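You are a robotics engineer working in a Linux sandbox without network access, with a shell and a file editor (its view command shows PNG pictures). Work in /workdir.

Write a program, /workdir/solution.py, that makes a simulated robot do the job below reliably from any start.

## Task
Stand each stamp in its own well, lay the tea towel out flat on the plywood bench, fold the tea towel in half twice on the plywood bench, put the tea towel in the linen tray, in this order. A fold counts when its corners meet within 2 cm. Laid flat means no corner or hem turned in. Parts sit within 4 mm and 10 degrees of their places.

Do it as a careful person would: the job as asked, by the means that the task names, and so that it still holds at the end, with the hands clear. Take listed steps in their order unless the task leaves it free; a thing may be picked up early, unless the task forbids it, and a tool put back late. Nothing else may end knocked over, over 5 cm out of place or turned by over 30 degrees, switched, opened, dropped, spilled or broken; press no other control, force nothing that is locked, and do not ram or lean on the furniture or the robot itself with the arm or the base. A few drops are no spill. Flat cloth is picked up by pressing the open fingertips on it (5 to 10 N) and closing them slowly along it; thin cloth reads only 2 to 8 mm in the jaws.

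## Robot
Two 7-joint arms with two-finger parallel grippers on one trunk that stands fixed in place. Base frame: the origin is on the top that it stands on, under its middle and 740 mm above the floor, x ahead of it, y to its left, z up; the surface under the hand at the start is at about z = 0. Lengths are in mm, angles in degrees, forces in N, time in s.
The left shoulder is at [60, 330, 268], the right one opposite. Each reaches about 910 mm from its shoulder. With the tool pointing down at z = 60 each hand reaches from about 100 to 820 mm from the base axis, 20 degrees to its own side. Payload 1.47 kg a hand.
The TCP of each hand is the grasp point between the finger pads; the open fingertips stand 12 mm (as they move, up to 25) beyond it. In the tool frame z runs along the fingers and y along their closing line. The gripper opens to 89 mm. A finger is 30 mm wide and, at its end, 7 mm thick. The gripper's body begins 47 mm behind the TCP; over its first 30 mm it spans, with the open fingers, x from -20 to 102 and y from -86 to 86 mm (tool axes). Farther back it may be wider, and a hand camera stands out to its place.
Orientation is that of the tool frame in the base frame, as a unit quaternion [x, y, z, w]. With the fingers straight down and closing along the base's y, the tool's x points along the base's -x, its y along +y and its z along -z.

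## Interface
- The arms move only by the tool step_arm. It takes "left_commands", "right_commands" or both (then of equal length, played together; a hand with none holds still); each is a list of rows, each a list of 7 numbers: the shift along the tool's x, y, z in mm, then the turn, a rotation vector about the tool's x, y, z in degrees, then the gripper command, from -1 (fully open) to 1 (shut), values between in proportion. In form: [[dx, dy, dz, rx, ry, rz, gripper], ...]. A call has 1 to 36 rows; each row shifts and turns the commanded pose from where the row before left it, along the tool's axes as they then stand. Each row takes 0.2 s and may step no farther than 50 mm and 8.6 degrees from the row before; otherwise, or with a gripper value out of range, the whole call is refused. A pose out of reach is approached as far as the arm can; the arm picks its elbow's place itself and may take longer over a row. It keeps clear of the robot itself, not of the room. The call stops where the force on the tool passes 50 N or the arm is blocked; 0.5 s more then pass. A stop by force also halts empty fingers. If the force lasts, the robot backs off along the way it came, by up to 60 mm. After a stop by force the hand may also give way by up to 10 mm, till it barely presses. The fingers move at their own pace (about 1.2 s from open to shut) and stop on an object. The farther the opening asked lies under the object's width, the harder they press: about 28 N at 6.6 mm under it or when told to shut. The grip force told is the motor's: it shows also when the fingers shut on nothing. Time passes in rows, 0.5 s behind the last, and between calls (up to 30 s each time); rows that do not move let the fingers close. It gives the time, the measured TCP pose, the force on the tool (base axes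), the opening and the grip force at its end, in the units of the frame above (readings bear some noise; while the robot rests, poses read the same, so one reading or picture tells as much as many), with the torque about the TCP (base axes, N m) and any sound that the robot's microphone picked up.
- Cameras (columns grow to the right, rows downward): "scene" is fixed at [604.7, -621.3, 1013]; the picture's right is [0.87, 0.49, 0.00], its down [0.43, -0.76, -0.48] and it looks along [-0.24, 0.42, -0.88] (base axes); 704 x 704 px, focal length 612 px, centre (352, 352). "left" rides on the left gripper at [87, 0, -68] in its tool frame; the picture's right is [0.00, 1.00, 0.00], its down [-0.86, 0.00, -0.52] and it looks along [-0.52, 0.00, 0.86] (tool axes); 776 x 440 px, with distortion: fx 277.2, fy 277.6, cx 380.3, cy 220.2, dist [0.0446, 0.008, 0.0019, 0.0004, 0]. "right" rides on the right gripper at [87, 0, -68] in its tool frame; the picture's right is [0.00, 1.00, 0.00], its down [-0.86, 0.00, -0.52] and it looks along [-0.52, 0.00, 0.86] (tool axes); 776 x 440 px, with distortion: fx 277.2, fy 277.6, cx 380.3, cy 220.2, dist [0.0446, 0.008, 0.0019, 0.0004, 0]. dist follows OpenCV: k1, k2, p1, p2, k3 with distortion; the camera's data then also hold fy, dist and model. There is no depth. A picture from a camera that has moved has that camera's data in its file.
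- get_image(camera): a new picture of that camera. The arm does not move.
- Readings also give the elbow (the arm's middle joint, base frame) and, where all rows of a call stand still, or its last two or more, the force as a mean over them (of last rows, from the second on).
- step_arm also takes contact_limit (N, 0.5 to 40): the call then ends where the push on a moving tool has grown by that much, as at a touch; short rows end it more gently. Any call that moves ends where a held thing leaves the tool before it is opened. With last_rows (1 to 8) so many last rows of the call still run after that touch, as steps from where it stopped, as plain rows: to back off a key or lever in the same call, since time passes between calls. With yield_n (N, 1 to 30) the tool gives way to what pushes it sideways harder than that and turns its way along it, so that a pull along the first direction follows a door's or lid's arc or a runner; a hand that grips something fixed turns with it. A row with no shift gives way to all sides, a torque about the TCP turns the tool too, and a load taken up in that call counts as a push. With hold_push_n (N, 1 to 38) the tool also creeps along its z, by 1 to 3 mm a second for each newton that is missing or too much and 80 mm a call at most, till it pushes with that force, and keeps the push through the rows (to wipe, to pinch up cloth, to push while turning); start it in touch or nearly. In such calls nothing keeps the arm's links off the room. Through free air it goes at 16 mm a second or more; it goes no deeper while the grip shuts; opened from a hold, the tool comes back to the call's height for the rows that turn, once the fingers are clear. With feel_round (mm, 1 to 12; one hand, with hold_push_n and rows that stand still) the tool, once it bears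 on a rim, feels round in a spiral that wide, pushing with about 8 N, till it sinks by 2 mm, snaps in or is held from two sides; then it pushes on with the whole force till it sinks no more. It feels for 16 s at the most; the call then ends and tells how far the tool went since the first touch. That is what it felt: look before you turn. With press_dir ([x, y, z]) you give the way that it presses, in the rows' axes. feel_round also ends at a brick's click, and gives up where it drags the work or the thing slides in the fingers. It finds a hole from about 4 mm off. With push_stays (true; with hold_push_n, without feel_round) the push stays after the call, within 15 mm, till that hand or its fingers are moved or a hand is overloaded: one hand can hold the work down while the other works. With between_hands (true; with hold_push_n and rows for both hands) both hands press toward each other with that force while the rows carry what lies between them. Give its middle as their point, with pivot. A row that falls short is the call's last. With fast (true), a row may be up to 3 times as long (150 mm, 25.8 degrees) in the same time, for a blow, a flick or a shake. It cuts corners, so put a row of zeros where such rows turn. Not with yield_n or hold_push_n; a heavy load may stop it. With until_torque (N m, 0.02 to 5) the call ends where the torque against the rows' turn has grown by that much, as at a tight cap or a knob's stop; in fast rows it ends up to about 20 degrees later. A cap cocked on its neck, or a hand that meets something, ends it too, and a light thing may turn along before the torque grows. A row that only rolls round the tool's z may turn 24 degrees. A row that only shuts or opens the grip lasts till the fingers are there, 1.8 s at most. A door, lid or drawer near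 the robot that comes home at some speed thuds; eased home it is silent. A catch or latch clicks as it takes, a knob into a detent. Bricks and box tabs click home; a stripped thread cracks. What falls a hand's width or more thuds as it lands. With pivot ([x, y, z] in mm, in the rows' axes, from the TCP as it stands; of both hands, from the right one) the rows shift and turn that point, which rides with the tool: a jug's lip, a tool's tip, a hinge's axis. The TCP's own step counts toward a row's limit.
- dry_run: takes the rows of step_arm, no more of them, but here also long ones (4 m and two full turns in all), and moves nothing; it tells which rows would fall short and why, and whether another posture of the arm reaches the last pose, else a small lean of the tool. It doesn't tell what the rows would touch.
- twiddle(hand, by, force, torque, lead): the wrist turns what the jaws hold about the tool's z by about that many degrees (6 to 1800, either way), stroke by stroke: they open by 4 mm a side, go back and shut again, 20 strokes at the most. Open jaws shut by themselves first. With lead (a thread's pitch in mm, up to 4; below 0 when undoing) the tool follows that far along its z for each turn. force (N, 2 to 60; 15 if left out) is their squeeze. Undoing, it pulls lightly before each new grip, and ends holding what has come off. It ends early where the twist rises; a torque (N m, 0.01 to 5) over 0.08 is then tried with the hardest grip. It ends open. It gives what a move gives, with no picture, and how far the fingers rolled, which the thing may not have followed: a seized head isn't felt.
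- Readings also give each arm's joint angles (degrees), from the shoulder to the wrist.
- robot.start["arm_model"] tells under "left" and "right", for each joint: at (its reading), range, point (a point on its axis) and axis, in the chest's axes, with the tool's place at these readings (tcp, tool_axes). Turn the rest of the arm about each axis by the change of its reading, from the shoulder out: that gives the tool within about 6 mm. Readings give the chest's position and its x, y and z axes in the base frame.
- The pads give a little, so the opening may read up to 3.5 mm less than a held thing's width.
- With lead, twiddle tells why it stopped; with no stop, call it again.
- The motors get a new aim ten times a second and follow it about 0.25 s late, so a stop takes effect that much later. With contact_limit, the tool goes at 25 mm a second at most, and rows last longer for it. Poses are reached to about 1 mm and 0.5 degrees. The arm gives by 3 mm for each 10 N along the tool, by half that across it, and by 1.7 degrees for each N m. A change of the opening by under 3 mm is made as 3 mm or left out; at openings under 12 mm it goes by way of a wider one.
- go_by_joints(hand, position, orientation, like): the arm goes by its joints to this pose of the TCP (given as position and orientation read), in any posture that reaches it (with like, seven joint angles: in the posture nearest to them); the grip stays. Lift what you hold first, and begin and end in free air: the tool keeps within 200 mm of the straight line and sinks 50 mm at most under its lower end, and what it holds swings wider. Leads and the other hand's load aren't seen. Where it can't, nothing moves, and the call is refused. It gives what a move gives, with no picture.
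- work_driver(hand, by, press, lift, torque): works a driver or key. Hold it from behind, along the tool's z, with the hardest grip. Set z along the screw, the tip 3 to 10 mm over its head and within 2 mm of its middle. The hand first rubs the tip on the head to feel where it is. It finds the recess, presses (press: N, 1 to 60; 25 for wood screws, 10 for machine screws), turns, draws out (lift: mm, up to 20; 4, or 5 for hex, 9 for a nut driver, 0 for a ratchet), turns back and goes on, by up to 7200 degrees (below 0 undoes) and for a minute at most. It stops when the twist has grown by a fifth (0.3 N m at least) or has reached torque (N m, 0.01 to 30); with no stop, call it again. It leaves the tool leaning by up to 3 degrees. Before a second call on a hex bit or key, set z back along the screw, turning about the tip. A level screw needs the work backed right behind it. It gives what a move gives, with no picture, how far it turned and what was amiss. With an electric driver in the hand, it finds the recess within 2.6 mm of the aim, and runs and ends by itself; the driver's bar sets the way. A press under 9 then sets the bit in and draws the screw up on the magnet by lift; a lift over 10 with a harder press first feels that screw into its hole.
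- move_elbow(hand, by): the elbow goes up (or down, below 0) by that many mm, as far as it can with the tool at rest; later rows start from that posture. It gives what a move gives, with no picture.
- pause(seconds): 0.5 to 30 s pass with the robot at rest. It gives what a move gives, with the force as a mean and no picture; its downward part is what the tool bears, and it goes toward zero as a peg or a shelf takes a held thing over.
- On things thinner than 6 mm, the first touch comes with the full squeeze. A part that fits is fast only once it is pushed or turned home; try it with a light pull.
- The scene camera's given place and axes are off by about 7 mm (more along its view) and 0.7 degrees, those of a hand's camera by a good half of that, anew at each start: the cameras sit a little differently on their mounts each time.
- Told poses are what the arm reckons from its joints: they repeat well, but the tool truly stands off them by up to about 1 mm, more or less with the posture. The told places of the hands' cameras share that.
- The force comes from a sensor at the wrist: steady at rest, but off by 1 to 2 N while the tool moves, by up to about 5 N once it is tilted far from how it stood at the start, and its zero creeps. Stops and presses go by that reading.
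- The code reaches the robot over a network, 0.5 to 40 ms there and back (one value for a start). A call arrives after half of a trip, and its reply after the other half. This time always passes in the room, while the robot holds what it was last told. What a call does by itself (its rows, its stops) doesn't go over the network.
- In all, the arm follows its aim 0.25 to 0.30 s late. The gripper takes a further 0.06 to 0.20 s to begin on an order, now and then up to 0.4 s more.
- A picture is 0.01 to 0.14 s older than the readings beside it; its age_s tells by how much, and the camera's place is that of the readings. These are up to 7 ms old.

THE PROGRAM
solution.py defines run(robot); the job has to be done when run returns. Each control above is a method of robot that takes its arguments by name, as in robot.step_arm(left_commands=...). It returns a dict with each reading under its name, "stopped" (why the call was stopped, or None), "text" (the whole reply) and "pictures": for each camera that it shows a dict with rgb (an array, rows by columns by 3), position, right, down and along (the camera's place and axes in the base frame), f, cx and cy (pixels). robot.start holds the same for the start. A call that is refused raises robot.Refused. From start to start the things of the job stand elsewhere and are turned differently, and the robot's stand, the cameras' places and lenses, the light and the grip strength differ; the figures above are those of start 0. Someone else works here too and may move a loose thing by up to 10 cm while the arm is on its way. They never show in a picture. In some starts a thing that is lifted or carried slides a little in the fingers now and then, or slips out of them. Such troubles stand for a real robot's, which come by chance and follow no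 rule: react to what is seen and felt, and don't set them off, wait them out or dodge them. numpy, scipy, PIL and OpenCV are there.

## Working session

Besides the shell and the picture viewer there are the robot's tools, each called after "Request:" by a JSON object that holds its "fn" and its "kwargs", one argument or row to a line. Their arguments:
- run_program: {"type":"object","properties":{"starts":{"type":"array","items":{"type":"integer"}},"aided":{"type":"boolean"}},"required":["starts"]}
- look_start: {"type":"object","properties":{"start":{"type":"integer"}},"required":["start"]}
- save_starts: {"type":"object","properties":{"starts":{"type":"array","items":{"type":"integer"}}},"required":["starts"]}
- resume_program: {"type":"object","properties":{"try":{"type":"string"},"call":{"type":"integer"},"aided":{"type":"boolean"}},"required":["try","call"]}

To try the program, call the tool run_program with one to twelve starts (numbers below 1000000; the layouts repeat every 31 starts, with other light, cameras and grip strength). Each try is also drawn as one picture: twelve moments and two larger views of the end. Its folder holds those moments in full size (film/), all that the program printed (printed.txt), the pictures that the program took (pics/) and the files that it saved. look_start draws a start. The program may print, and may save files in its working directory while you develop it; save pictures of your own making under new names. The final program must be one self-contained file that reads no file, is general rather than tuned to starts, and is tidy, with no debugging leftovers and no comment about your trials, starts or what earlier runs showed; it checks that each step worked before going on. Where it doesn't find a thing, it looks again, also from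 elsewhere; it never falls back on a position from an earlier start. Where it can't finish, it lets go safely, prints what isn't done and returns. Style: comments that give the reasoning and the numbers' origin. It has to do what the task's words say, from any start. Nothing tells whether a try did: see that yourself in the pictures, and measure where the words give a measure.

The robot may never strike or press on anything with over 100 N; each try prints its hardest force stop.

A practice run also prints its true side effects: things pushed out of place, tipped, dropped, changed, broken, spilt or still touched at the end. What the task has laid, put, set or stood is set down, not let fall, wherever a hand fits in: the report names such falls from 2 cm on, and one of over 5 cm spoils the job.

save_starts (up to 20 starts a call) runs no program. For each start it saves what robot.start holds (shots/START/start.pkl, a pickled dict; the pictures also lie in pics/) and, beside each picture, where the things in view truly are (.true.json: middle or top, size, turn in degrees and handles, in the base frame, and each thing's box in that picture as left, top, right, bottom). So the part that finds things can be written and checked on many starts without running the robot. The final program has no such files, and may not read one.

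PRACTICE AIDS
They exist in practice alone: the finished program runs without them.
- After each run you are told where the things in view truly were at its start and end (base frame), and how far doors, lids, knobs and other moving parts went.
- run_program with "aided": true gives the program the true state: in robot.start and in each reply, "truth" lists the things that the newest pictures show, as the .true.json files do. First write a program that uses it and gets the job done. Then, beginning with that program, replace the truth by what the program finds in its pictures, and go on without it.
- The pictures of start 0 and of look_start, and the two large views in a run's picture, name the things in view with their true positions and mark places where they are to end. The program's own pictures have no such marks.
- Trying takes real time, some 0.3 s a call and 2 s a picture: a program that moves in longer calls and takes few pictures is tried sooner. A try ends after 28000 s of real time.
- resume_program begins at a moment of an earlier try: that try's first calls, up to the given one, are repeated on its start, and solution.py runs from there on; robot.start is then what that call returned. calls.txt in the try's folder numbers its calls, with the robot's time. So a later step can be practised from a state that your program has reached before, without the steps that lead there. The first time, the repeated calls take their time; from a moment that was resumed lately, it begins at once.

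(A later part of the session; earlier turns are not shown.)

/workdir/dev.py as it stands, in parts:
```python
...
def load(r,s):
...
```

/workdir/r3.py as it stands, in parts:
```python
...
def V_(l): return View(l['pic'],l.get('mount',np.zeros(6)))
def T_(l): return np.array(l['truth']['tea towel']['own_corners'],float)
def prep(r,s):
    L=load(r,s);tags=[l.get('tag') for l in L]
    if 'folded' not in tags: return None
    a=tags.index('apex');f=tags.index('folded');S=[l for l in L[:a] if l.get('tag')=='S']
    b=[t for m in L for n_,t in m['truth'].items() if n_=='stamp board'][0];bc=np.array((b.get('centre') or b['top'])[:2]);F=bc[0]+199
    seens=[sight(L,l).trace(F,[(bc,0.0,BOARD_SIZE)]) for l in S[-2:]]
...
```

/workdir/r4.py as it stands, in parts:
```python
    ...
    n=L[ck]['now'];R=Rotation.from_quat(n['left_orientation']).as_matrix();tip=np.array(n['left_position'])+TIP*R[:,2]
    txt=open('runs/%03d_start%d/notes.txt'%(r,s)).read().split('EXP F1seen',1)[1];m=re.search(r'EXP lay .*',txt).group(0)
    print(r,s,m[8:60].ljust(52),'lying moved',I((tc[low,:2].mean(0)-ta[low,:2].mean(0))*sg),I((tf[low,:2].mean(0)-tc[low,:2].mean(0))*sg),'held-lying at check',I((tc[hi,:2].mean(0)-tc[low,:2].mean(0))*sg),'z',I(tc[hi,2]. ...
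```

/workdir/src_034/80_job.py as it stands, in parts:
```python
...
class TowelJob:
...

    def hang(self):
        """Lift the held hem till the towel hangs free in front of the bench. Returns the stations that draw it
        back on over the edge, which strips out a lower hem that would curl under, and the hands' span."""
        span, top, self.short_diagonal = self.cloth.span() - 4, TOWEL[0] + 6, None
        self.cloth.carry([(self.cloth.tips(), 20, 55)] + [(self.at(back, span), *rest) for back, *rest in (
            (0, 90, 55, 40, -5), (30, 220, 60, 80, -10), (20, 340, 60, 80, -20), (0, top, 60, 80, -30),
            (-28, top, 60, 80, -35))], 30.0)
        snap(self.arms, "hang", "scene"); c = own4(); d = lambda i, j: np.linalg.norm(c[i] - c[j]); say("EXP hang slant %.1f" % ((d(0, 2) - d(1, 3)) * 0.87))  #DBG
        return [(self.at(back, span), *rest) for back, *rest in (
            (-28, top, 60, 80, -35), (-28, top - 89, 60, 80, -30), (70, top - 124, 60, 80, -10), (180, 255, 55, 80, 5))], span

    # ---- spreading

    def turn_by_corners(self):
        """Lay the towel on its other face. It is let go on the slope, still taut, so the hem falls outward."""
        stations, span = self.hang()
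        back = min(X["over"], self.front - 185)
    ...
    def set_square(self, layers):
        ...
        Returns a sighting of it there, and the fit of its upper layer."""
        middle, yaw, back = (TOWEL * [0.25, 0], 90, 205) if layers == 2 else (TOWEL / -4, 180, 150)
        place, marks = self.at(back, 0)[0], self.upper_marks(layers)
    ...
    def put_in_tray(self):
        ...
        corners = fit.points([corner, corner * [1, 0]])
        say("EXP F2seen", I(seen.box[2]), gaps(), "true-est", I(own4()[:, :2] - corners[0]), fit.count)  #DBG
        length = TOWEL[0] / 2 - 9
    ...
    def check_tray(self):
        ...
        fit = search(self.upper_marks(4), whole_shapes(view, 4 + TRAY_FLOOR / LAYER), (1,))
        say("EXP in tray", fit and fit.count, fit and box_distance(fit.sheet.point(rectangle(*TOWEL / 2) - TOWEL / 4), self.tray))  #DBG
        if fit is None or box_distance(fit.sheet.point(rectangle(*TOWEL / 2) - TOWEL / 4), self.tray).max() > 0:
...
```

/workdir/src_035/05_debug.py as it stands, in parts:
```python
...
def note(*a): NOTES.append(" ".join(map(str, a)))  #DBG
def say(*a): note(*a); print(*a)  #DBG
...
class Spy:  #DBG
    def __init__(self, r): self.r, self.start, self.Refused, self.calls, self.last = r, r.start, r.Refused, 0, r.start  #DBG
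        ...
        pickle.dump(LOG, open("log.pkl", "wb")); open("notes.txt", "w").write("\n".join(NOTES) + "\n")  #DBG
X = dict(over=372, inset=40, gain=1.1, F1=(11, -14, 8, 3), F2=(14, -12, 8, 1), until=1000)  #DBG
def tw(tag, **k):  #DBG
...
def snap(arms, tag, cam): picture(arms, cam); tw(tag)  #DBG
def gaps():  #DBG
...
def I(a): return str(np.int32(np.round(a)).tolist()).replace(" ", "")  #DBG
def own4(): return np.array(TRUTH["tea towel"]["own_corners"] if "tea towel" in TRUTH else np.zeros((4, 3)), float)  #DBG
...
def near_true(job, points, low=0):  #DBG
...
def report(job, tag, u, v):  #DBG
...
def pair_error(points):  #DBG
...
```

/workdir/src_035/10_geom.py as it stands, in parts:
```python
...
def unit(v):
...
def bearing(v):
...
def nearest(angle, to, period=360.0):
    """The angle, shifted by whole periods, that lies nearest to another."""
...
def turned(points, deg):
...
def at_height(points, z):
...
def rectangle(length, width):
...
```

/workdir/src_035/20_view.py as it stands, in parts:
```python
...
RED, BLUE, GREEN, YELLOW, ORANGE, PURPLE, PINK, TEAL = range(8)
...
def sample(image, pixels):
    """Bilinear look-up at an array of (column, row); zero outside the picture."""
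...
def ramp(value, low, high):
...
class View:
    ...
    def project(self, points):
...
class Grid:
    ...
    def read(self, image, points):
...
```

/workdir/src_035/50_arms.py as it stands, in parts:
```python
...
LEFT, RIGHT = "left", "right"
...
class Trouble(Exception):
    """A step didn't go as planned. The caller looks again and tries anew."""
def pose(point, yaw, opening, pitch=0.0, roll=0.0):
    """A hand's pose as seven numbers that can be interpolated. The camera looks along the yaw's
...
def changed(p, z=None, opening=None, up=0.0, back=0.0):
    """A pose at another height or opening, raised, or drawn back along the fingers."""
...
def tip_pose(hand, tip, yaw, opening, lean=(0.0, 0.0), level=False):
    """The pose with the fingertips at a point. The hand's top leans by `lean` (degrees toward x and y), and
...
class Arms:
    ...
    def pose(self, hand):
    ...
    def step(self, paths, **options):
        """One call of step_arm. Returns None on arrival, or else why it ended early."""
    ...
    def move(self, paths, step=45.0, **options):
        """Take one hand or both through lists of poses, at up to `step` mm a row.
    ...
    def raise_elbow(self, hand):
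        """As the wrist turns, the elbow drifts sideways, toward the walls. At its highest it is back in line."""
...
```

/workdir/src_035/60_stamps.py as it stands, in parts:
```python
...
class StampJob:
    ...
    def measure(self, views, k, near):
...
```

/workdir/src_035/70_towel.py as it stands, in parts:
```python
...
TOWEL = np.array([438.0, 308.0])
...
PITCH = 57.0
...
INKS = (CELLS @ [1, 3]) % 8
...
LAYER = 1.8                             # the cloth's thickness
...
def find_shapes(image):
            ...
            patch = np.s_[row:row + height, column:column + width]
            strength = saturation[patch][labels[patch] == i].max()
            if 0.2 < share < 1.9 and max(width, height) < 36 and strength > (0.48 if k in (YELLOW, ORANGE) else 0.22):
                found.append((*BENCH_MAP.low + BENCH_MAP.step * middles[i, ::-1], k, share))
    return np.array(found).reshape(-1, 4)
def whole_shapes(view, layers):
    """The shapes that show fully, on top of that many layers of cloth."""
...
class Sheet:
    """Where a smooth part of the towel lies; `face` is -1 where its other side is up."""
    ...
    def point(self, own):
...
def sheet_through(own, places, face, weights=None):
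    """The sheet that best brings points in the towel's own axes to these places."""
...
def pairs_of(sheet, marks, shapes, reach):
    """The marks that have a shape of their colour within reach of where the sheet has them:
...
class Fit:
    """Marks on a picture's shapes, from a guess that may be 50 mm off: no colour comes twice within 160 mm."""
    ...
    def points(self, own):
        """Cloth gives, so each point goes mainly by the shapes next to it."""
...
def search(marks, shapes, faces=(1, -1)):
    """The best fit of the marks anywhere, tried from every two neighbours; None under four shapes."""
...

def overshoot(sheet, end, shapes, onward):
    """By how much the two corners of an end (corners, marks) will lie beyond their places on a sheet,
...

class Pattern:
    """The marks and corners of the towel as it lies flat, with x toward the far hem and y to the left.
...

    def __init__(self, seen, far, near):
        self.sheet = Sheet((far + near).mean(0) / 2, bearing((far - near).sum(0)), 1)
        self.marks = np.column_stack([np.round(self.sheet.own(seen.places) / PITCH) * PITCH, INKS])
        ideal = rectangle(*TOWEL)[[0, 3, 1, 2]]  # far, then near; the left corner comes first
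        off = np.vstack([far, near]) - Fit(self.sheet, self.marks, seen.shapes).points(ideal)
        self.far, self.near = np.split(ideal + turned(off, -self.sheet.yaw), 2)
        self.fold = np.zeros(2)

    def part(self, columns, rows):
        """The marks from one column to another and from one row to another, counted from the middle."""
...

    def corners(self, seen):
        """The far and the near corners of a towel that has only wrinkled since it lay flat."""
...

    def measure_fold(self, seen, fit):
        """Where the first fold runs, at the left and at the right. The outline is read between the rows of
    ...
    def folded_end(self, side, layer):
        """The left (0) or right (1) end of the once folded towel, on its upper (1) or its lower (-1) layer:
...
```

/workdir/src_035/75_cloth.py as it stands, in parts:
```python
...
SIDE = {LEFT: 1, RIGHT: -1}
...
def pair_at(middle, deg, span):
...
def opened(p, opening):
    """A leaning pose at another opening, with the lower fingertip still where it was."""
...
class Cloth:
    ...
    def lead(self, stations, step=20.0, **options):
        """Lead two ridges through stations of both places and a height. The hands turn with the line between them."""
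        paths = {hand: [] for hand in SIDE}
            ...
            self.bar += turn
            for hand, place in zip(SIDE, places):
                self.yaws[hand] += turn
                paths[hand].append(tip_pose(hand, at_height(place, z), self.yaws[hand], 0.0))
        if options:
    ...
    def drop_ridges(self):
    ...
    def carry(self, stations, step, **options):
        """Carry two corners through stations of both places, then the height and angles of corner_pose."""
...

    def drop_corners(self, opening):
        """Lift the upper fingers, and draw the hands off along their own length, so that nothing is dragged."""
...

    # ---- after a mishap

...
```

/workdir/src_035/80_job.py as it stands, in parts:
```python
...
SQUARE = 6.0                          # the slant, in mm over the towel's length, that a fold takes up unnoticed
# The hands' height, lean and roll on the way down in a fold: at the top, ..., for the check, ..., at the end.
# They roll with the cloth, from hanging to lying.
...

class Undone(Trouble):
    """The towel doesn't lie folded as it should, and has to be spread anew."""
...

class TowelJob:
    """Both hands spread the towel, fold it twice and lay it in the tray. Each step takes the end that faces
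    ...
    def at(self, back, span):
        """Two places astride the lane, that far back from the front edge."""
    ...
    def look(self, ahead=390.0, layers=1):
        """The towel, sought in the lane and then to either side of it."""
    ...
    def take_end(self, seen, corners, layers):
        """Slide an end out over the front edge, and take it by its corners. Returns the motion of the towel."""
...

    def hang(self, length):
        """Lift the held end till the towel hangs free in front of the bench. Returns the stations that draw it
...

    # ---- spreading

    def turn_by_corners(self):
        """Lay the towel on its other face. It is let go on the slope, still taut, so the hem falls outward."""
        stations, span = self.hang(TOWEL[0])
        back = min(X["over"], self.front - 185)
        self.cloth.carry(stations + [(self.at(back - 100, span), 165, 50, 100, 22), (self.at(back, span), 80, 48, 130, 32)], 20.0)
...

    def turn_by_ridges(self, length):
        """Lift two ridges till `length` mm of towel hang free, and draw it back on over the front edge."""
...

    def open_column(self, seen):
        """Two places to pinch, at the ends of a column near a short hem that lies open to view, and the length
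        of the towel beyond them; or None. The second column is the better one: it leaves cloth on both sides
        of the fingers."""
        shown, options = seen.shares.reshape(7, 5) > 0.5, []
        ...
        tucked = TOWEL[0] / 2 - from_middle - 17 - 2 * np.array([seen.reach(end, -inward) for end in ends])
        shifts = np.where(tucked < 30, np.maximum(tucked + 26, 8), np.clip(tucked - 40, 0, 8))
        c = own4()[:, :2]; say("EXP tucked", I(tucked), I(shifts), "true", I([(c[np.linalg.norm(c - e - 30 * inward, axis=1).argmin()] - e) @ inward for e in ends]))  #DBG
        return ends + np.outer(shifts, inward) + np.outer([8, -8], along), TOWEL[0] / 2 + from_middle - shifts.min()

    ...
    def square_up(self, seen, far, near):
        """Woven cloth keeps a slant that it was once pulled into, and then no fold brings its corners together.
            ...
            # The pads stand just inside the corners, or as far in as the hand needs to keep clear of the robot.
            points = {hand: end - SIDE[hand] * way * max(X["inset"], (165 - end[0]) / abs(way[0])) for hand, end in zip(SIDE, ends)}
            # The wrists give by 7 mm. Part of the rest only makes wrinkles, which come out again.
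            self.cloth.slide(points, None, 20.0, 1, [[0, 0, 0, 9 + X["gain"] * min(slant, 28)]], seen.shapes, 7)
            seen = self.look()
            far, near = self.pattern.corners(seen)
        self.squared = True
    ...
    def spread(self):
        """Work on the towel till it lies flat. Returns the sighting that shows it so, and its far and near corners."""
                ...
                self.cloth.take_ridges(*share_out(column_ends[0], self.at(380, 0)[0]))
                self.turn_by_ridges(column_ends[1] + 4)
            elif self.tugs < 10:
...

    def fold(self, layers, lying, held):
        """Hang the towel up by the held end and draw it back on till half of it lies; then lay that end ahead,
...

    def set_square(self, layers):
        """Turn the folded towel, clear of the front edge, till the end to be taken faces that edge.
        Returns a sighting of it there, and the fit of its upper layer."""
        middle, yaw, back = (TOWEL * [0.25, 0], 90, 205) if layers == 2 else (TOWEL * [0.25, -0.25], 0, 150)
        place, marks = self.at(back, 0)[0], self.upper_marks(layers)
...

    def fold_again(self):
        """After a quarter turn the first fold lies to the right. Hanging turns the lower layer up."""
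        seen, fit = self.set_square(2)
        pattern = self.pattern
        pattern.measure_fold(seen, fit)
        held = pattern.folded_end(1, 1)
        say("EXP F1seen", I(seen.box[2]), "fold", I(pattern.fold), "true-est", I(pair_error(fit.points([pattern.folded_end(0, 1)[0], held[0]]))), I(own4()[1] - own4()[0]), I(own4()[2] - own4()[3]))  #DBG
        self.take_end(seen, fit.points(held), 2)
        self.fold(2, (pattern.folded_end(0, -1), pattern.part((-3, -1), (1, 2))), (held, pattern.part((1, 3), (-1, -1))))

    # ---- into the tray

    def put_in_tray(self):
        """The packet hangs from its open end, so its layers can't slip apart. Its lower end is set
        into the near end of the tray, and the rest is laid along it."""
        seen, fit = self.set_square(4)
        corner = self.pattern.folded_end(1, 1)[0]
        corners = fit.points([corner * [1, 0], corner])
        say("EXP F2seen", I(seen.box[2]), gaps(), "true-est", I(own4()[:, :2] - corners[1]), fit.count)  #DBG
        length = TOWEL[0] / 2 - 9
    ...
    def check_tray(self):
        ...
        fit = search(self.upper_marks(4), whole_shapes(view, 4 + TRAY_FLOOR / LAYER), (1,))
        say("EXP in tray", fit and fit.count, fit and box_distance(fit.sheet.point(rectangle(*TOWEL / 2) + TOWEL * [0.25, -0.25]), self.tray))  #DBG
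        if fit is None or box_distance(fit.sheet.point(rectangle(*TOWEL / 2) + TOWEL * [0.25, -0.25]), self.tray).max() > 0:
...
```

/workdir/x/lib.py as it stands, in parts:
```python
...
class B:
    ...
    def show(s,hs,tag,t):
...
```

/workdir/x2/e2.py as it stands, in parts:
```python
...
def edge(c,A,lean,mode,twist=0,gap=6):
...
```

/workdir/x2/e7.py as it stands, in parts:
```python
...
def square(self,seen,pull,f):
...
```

```bash
cd /workdir && python3 - <<'E'
import re
def sub(f,a,b,n=1):
    s=open(f).read();assert s.count(a)>=1,(f,a);open(f,'w').write(s.replace(a,b) if n==0 else s.replace(a,b,n))
T='src/70_towel.py';J='src/80_job.py';C='src/75_cloth.py'
sub(T,'''            strength = saturation[patch][labels[patch] == i].max()
            if 0.2 < share < 1.9 and max(width, height) < 36 and strength > (0.48 if k in (YELLOW, ORANGE) else 0.22):
''','''            strength, light = (part[patch][labels[patch] == i].max() for part in (saturation, value))
            # Yellow and orange have to stand out from wood. Too bright a picture pales all colours by a third.
            least = (0.48 if k in (YELLOW, ORANGE) else 0.22) * (1 - ramp(light, 0.93, 0.99) / 3)
            if 0.2 < share < 1.9 and max(width, height) < 36 and strength > least:
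''')
s=open(T).read()
a=s.index('def overshoot(');b=s.index('class Pattern:')
s=s[:a]+'''def overshoot(end, corners, shapes):
    """By how much the two corners of an end (corners, marks) will come down beside these places, going by a row
    of its shapes; None if that doesn't show."""
    sheet = sheet_through(end[0], corners, 1)
    own, places = pairs_of(sheet, end[1], shapes, 45)
    if len(own) < 2:
        return None
    line = end[0][0] - end[0][1]
    share = (own - end[0][1]) @ line / (line @ line)
    steady = 0.03 if len(own) > 3 else 1.0  # a short row tells little of a slope
    rows = np.vstack([np.column_stack([share, 1 - share]), [steady, -steady]])
    return np.linalg.lstsq(rows, np.vstack([places - sheet.point(own), [0, 0]]), rcond=None)[0]


def hem_slide(views, corners, outward):
    """How far a hem has slid outward from one view to the next, near its first corner: on rays across it,
    the wood's warm tint begins where the cloth ends."""
    spots = corners[0] + np.outer(np.arange(30, 130, 10), unit(corners[1] - corners[0]))
    rays, ends = at_height(spots[:, None] + np.outer(np.arange(-14, 40), outward), 2 * LAYER), []
    for view in views:
        red, _, blue = cv2.split(sample(view.rgb, view.project(rays)))
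        warmth = (red - blue) / (red + blue + 1)
        border = (warmth.min(1, keepdims=True) + 2 * np.median(warmth[:, -10:], 1, keepdims=True)) / 3
        ends.append((warmth < border)[:, ::-1].argmax(1))
    return float(np.median(ends[0] - ends[1]))


'''+s[b:]
a=s.index('    def __init__(self, seen, far, near):');b=s.index('    def part(self')
s=s[:a]+'''    def __init__(self, seen, far, near):
        self.sheet = Sheet((far + near).mean(0) / 2, bearing((far - near).sum(0)), 1)
        self.marks = np.column_stack([np.round(self.sheet.own(seen.places) / PITCH) * PITCH, INKS])
        self.far, self.near = np.split(rectangle(*TOWEL)[[0, 3, 1, 2]], 2)  # the left corner comes first
        self.fold = np.zeros(2)
        self.measure(seen)

'''+s[b:]
a=s.index('    def corners(self, seen):');b=s.index('    def measure_fold')
s=s[:a]+'''    def measure(self, seen):
        """Measure the corners against the shapes next to them. Returns where the far and the near ones lie."""
        found = []
        for end, columns in ((self.far, (2, 3)), (self.near, (-3, -2))):
            fit = Fit(self.sheet, self.part(columns, (-2, 2)), seen.shapes)
            if fit.count < 6:
                raise Trouble("the tea towel is no longer where it was")
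            for corner, guess in zip(end, fit.points(end)):
                outline = seen.corner(guess, *turned(np.diag(np.sign(corner)), fit.sheet.yaw))
                corner += np.clip(turned(outline - guess, -fit.sheet.yaw), -8, 8)
            found.append(fit.points(end))
        return found

'''+s[b:]
open(T,'w').write(s)

s=open(J).read()
a=s.index("# The hands' height, lean");b=s.index('class Undone')
s=s[:a]+'''# The hands' way down in a fold: how far short of the lying corners, then height, lean and roll. They roll with
# the cloth. In the first fold that ends lying; in the second the wrists end their travel with it upright.
FOLD_WAYS = {1: [(226, 204, 55, 80), (159, 165, 55, 80), (99, 105, 52, 88)],
             2: [(165, 145, 55, 90), (102, 110, 52, 96), (52, 60, 47, 102), (28, 32, 45, 104)]}
LAST_OF_FOLD = [(54, 60, 45, 35), (18, 24, 45, 8), (10, 15, 45, 0)]  # the lifted hem springs on by 10 mm as it lies down


'''+s[b:]
a=s.index('    def hang(self, length):');b=s.index('    # ---- spreading')
s=s[:a]+'''    def hang(self):
        """Lift the held hem till the towel hangs free in front of the bench. Returns the stations that draw it
        back on over the edge, which strips out a lower hem that would curl under, and the hands' span."""
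        span, top = self.cloth.span() - 4, TOWEL[0] + 6
        self.cloth.carry([(self.cloth.tips(), 20, 55)] + [(self.at(back, span), z * top, *rest) for back, z, *rest in (
            (0, 0.2, 55, 40, -5), (30, 0.5, 60, 80, -10), (20, 0.77, 60, 80, -20), (0, 1, 60, 80, -30),
            (-28, 1, 60, 80, -35))], 30.0)
        snap(self.arms, "hang", "scene"); c = own4(); d = lambda i, j: np.linalg.norm(c[i] - c[j]); say("EXP hang slant %.1f" % ((d(0, 2) - d(1, 3)) * 0.87))  #DBG
        return [(self.at(back, span), z * top, *rest) for back, z, *rest in (
            (-28, 1, 60, 80, -35), (-28, 0.8, 60, 80, -30), (70, 0.72, 60, 80, -10), (180, 0.574, 55, 80, 5))], span

'''+s[b:]
s=s.replace('self.hang(TOWEL[0])','self.hang()').replace('back = min(X["over"], self.front - 185)','back = min(372, self.front - 185)')
a=s.index('    def turn_by_ridges');b=s.index('    def open_column')
s=s[:a]+'''    def turn_by_ridges(self, length, inward):
        """Lift two ridges till `length` mm of towel hang free, and draw it back on over the front edge.
        A hand that holds it further inward stays lower, and then further ahead, so that it comes to lie square."""
        tips, bar, span = self.cloth.tips(), self.cloth.bar, self.cloth.span()
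        start, turn, top = tips.mean(0), nearest(90 - bar, 0), length + 10
        way, lower = self.at(40, 0)[0] - start, (tips - start) @ inward
        self.cloth.lead([(pair_at(start + way * gone, bar + turn * turning, span), z - lower * gone) for gone, turning, z in (
            (0, 0, 40), (0.1, 0.3, top * 0.35), (0.3, 0.65, top * 0.7), (0.6, 0.9, top * 0.92), (1, 1, top))], 30.0)
        self.cloth.lead([(self.at(40, 268), top - lower)], 5.0, contact_limit=3)  # draws out the pleats between the hands
        span, end = self.cloth.span() - 6, min(length + 22, self.front - 170)
        self.cloth.lead([(self.at(back, span) + np.outer(lower, [lying, 0]), z - lower * (1 - lying)) for back, z, lying in (
            (-30, top, 0), (-30, top - 5, 0), (-30, top - 75, 0), (80, top - 130, 0.3), (end - 130, 70, 0.7),
            (end - 40, 16, 1), (end, 6, 1))])
        self.cloth.drop_ridges()

'''+s[b:]
s=s.replace('''"""Two places to pinch, at the ends of a column near a short hem that lies open to view, and the length
        of the towel beyond them; or None. The second column is the better one: it leaves cloth on both sides
        of the fingers."""''','''"""Two places to pinch, at the ends of a column near a short hem that lies open to view, and the length
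        and direction of the towel beyond them; or None. The second column is the better one: it leaves cloth on
        both sides of the fingers."""''')
s=s.replace('np.where(tucked < 30, np.maximum(tucked + 26, 8), np.clip(tucked - 40, 0, 8))','np.where(tucked < 13, np.maximum(tucked + 26, 8), np.clip(tucked - 40, 0, 8))')
s=s.replace('TOWEL[0] / 2 + from_middle - shifts.min()','TOWEL[0] / 2 + from_middle - shifts.mean() + 4, inward')
s=s.replace('self.turn_by_ridges(column_ends[1] + 4)','self.turn_by_ridges(*column_ends[1:])')
s=s.replace('max(X["inset"], (165','max(40, (165').replace('X["gain"] * min(slant, 28)','0.8 * min(slant, 28)').replace('self.pattern.corners(seen)','self.pattern.measure(seen)')
a=s.index('    def fold(self');b=s.index('    def set_square')
s=s[:a]+'''    def form_fold(self, layers, guess, lying, held):
        """Bring the held end down over the lying one: ahead in the first fold, back in the second. Each end is
        given as its two corners and the marks next to it; `guess` is about where the lying one is.
        Returns the places for the hands over the lying corners, and the direction they came in.

        The hands come down a roof's slope, so that the part in the air hangs straight and pulls at nothing.
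        Where the corners land is settled early, when the fold forms; the hands can change little at the end.
        So the print is checked on the way down, and if the fold isn't right, they go up and form it anew."""
        span, shift = self.cloth.span(), np.array(X["shift%d" % layers], float)
        for again in range(5)[::-1]:
            above = self.arms.look(LEFT)
            fit = Fit(guess, lying[1], whole_shapes(above, layers))
            tw("apex", mount=self.arms.mount[LEFT])  #DBG
            if fit.count < 3:
                raise Undone("the tea towel shifted while it was folded")
            guess, corners = fit.sheet, fit.points(lying[0])
            across = unit(corners[0] - corners[1])
            axes = np.array([turned(across, -90 if layers == 1 else 90), across])
            ends = pair_at(corners.mean(0) + shift @ axes, bearing(across), span)
            say("EXP apex", fit.count, I(corners - [self.front, self.lane]), "true", I(near_true(self, corners, 1) - corners) if layers == 1 else I(own4()[own4()[:, 2] < 40, :2] - corners[0]))  #DBG
            way = [(ends - short * axes[0], *rest) for short, *rest in FOLD_WAYS[layers]]
            self.cloth.carry(way, 14.0)
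            view = self.arms.look(LEFT)
            tw("check", mount=self.arms.mount[LEFT], lying=lying, held=held, corners=corners, axes=axes)  #DBG
            if layers == 1:
                miss = first_miss(view, guess, lying, held, axes[0])
            else:
                miss = second_miss([above, view], corners, held, axes)
            say("EXP lay", I(shift), "miss", I(miss), self.arms.now["time"])  #DBG
            if np.abs(miss).max() < 5 or not again:
                return ends - shift[0] * axes[0], axes[0]
            self.cloth.carry(way[::-1], 14.0)
            shift -= 0.8 * np.clip(miss, -15, 15)

    def fold_once(self):
        """The towel is hung up by its far hem and drawn back on till half of it lies; then that hem goes ahead."""
        seen, far, near = self.spread()
        pattern = self.pattern = Pattern(seen, far, near)
        self.take_end(*self.square_up(seen, far, near), 1)
        stations, span = self.hang()
        turn = (self.at(340, span), 170, 50, 80, 25)
        self.cloth.carry(stations + [turn], 20.0)
        self.cloth.carry([turn, (self.at(275, span), 196, 55, 80, 8), (self.at(236, span), *FOLD_WAYS[1][0][1:])], 15.0)
        ends, onward = self.form_fold(1, sheet_through(pattern.near, self.at(20, span), -1),
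                                      (pattern.near, pattern.part((-3, -2), (-2, 2))), (pattern.far, pattern.part((1, 1), (-2, 2))))
        self.cloth.carry([(self.cloth.tips(), *FOLD_WAYS[1][-1][1:])]
                         + [(ends - short * onward, *rest) for short, *rest in LAST_OF_FOLD], 12.0)
        snap(self.arms, "laid", "scene"); note("EXP laid", gaps())  #DBG
        self.cloth.drop_corners(22)
        snap(self.arms, "folded", "scene"); report(self, "F1", onward, turned(onward, 90))  #DBG

    def upper_marks(self, layers):
        """The marks that lie on top after one fold, or after two."""
        return self.pattern.part((1, 3), (-2, 2)) if layers == 2 else self.pattern.part((-3, -1), (-2, -1))

'''+s[b:]
s=s.replace('(TOWEL * [0.25, -0.25], 0, 150)','(TOWEL / -4, 180, 150)').replace('rectangle(*TOWEL / 2) + TOWEL * [0.25, -0.25]','rectangle(*TOWEL / 2) - TOWEL / 4')
a=s.index('    def fold_again');b=s.index('    # ---- into the tray')
s=s[:a]+'''    def fold_again(self):
        """After a quarter turn the first fold lies to the right, and the far end goes back onto the near one."""
        seen, fit = self.set_square(2)
        pattern = self.pattern
        pattern.measure_fold(seen, fit)
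        say("EXP F1seen", I(seen.box[2]), "fold", I(pattern.fold), "true-est", I(pair_error(fit.points([pattern.folded_end(side, 1)[0] for side in (0, 1)]))), I(own4()[X["order"][1]] - own4()[X["order"][0]]), I(own4()[X["order"][2]] - own4()[X["order"][3]]))  #DBG
        guess = self.take_end(seen, fit.points(pattern.folded_end(1, 1)), 2)
        span = self.cloth.span() - 3
        self.cloth.carry([(self.cloth.tips(), 20, 55), (self.at(-10, span), 60, 55, 30), (self.at(25, span), 105, 55, 65),
                          (self.at(88, span), *FOLD_WAYS[2][0][1:])], 15.0)
        ends, onward = self.form_fold(2, guess, (pattern.folded_end(0, 1), pattern.part((1, 3), (1, 2))),
                       (pattern.folded_end(1, -1), pattern.part((-3, -1), (-1, -1))))
        self.cloth.drop_corners(70, upright=True)
        snap(self.arms, "folded", "scene"); report(self, "F2", onward, turned(onward, -90))  #DBG

'''+s[b:]
s=s.replace('''        corner = self.pattern.folded_end(1, 1)[0]
        corners = fit.points([corner * [1, 0], corner])''','''        corner = self.pattern.folded_end(1, -1)[0]
        corners = fit.points([corner, corner * [1, 0]])''').replace('I(own4()[:, :2] - corners[1]), fit.count','I(own4()[:, :2] - corners[0]), fit.count')
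a=s.index('class TowelJob')
s=s[:a]+'''def first_miss(view, guess, lying, held, onward):
    """By how much the hands are too far on and too far left in the first fold, as seen half-way down."""
    shapes = whole_shapes(view, 2)
    fit = Fit(guess, lying[1][lying[1][:, 0] < -2.5 * PITCH], shapes)  # the lying part may have swung round
    over = overshoot(held, fit.points(lying[0]) if fit.count > 2 else guess.point(lying[0]), shapes)
    if over is None:
        return np.zeros(2)
    left, right = over @ onward
    say("   over", I([left, right]), fit.count)  #DBG
    # The loop still holds 18 mm. A fold that runs askew swings the hem to one side: cloth that is
    # too long on the left asks for hands further left.
    return np.array([(left + right) / 2 + 19, (right - left + 6) / 3])


def second_miss(views, corners, held, axes):
    """The same in the second fold, where the hands are down and only the left corners are real ones."""
    over = overshoot(held, corners, whole_shapes(views[1], 6))
    slid = hem_slide(views, corners, axes[0])
    say("   over", over is not None and I(over @ axes.T), "slid", slid)  #DBG
    return np.zeros(2) if over is None else axes @ over[0] - [slid + X["aim2"], 0]


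'''+s[a:]
open(J,'w').write(s)

sub(C,'''        """Lead two ridges through stations of both places and a height. The hands turn with the line between them."""''','''        """Lead two ridges through stations of both places and heights. The hands turn with the line between them."""''')
sub(C,'''            for hand, place in zip(SIDE, places):
                self.yaws[hand] += turn
                paths[hand].append(tip_pose(hand, at_height(place, z), self.yaws[hand], 0.0))''','''            for hand, tip in zip(SIDE, at_height(places, z)):
                self.yaws[hand] += turn
                paths[hand].append(tip_pose(hand, tip, self.yaws[hand], 0.0))''')
s=open(C).read();a=s.index('    def drop_corners');b=s.index('    # ---- after a mishap')
s=s[:a]+'''    def drop_corners(self, opening, upright=False):
        """Open, and draw the hands off along their own length, so that nothing is dragged. From a lying hem only
        the upper fingers lift; an upright one tips over between fingers that part evenly."""
        ajar = {hand: changed(self.arms.pose(hand), opening=3) for hand in SIDE}
        self.arms.step({hand: [changed(p, opening=opening)] * 6 if upright else [opened(p, opening)] * 4
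                        for hand, p in ajar.items()})
        self.by_corners = False
        self.arms.move({hand: [changed(self.arms.pose(hand), back=44)] for hand in SIDE}, 6.0)
        for hand in SIDE:
            self.arms.raise_elbow(hand)
        ahead = np.clip(370 - self.tips()[:, 0].min(), 0, 80)  # room for the elbows
        self.arms.move({hand: [self.arms.pose(hand) + [ahead, 0, 70, 0, 0, 0, 0]] for hand in SIDE}, 20.0)

'''+s[b:]
open(C,'w').write(s)
sub('src/05_debug.py','X = dict(over=372, inset=40, gain=1.1, F1=(11, -14, 8, 3), F2=(14, -12, 8, 1), until=1000)','X = dict(shift1=(0, 0), shift2=(0, 0), aim2=0, until=1000)')
E
cat > r6.py <<'E'
from r3 import *
for r,S in ((34,(0,1,17,22,3,6,12,18)),):
  for s in S:
    L=load(r,s);tags=[l.get('tag') for l in L];f=tags.index('folded');
    ap=[i for i in range(f,len(L)) if tags[i]=='apex'][0];ck=ap+1
    ta,tc=T_(L[ap]),T_(L[ck]);low=np.sort(np.argsort(ta[:,2])[:2]);hi=np.sort(np.argsort(ta[:,2])[2:])
    txt=open('runs/%03d_start%d/notes.txt'%(r,s)).read().split('EXP F1seen',1)[1];m=np.array(eval(re.search(r'EXP apex \d+ (\S+)',txt).group(1)),float)
    b=[t for m_ in L for n_,t in m_['truth'].items() if n_=='stamp board'][0];F=(b.get('centre') or b['top'])[0]+199;m[:,0]+=F
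    on=turned(unit(m[0]-m[1]),90)
    print(s,'true slid',(tc[low,:2].mean(0)-ta[low,:2].mean(0))@on,'seen',hem_slide([V_(L[ap]),V_(L[ck])],m,on),[hem_slide([V_(L[ap]),V_(l)],m,on) for l in L[ck+1:ck+3] if l['cam']=='left' and l.get('tag')=='laid'])
E
python3 r6.py; python3 r5.py
```

```text
0 true slid 10.0 seen 1.5 [1.0]
1 true slid 3.0219625641871533 seen 2.0 [3.0]
17 true slid 8.998485358454438 seen 2.5 [-3.0]
22 true slid 1.0223480952153052 seen 2.0 [-6.5]
3 true slid 5.992285350251708 seen -0.5 [-0.5]
6 true slid 12.5 seen 2.5 []
12 true slid 11.481469432900479 seen 1.0 []
18 true slid 0.0 seen 0.0 []
```

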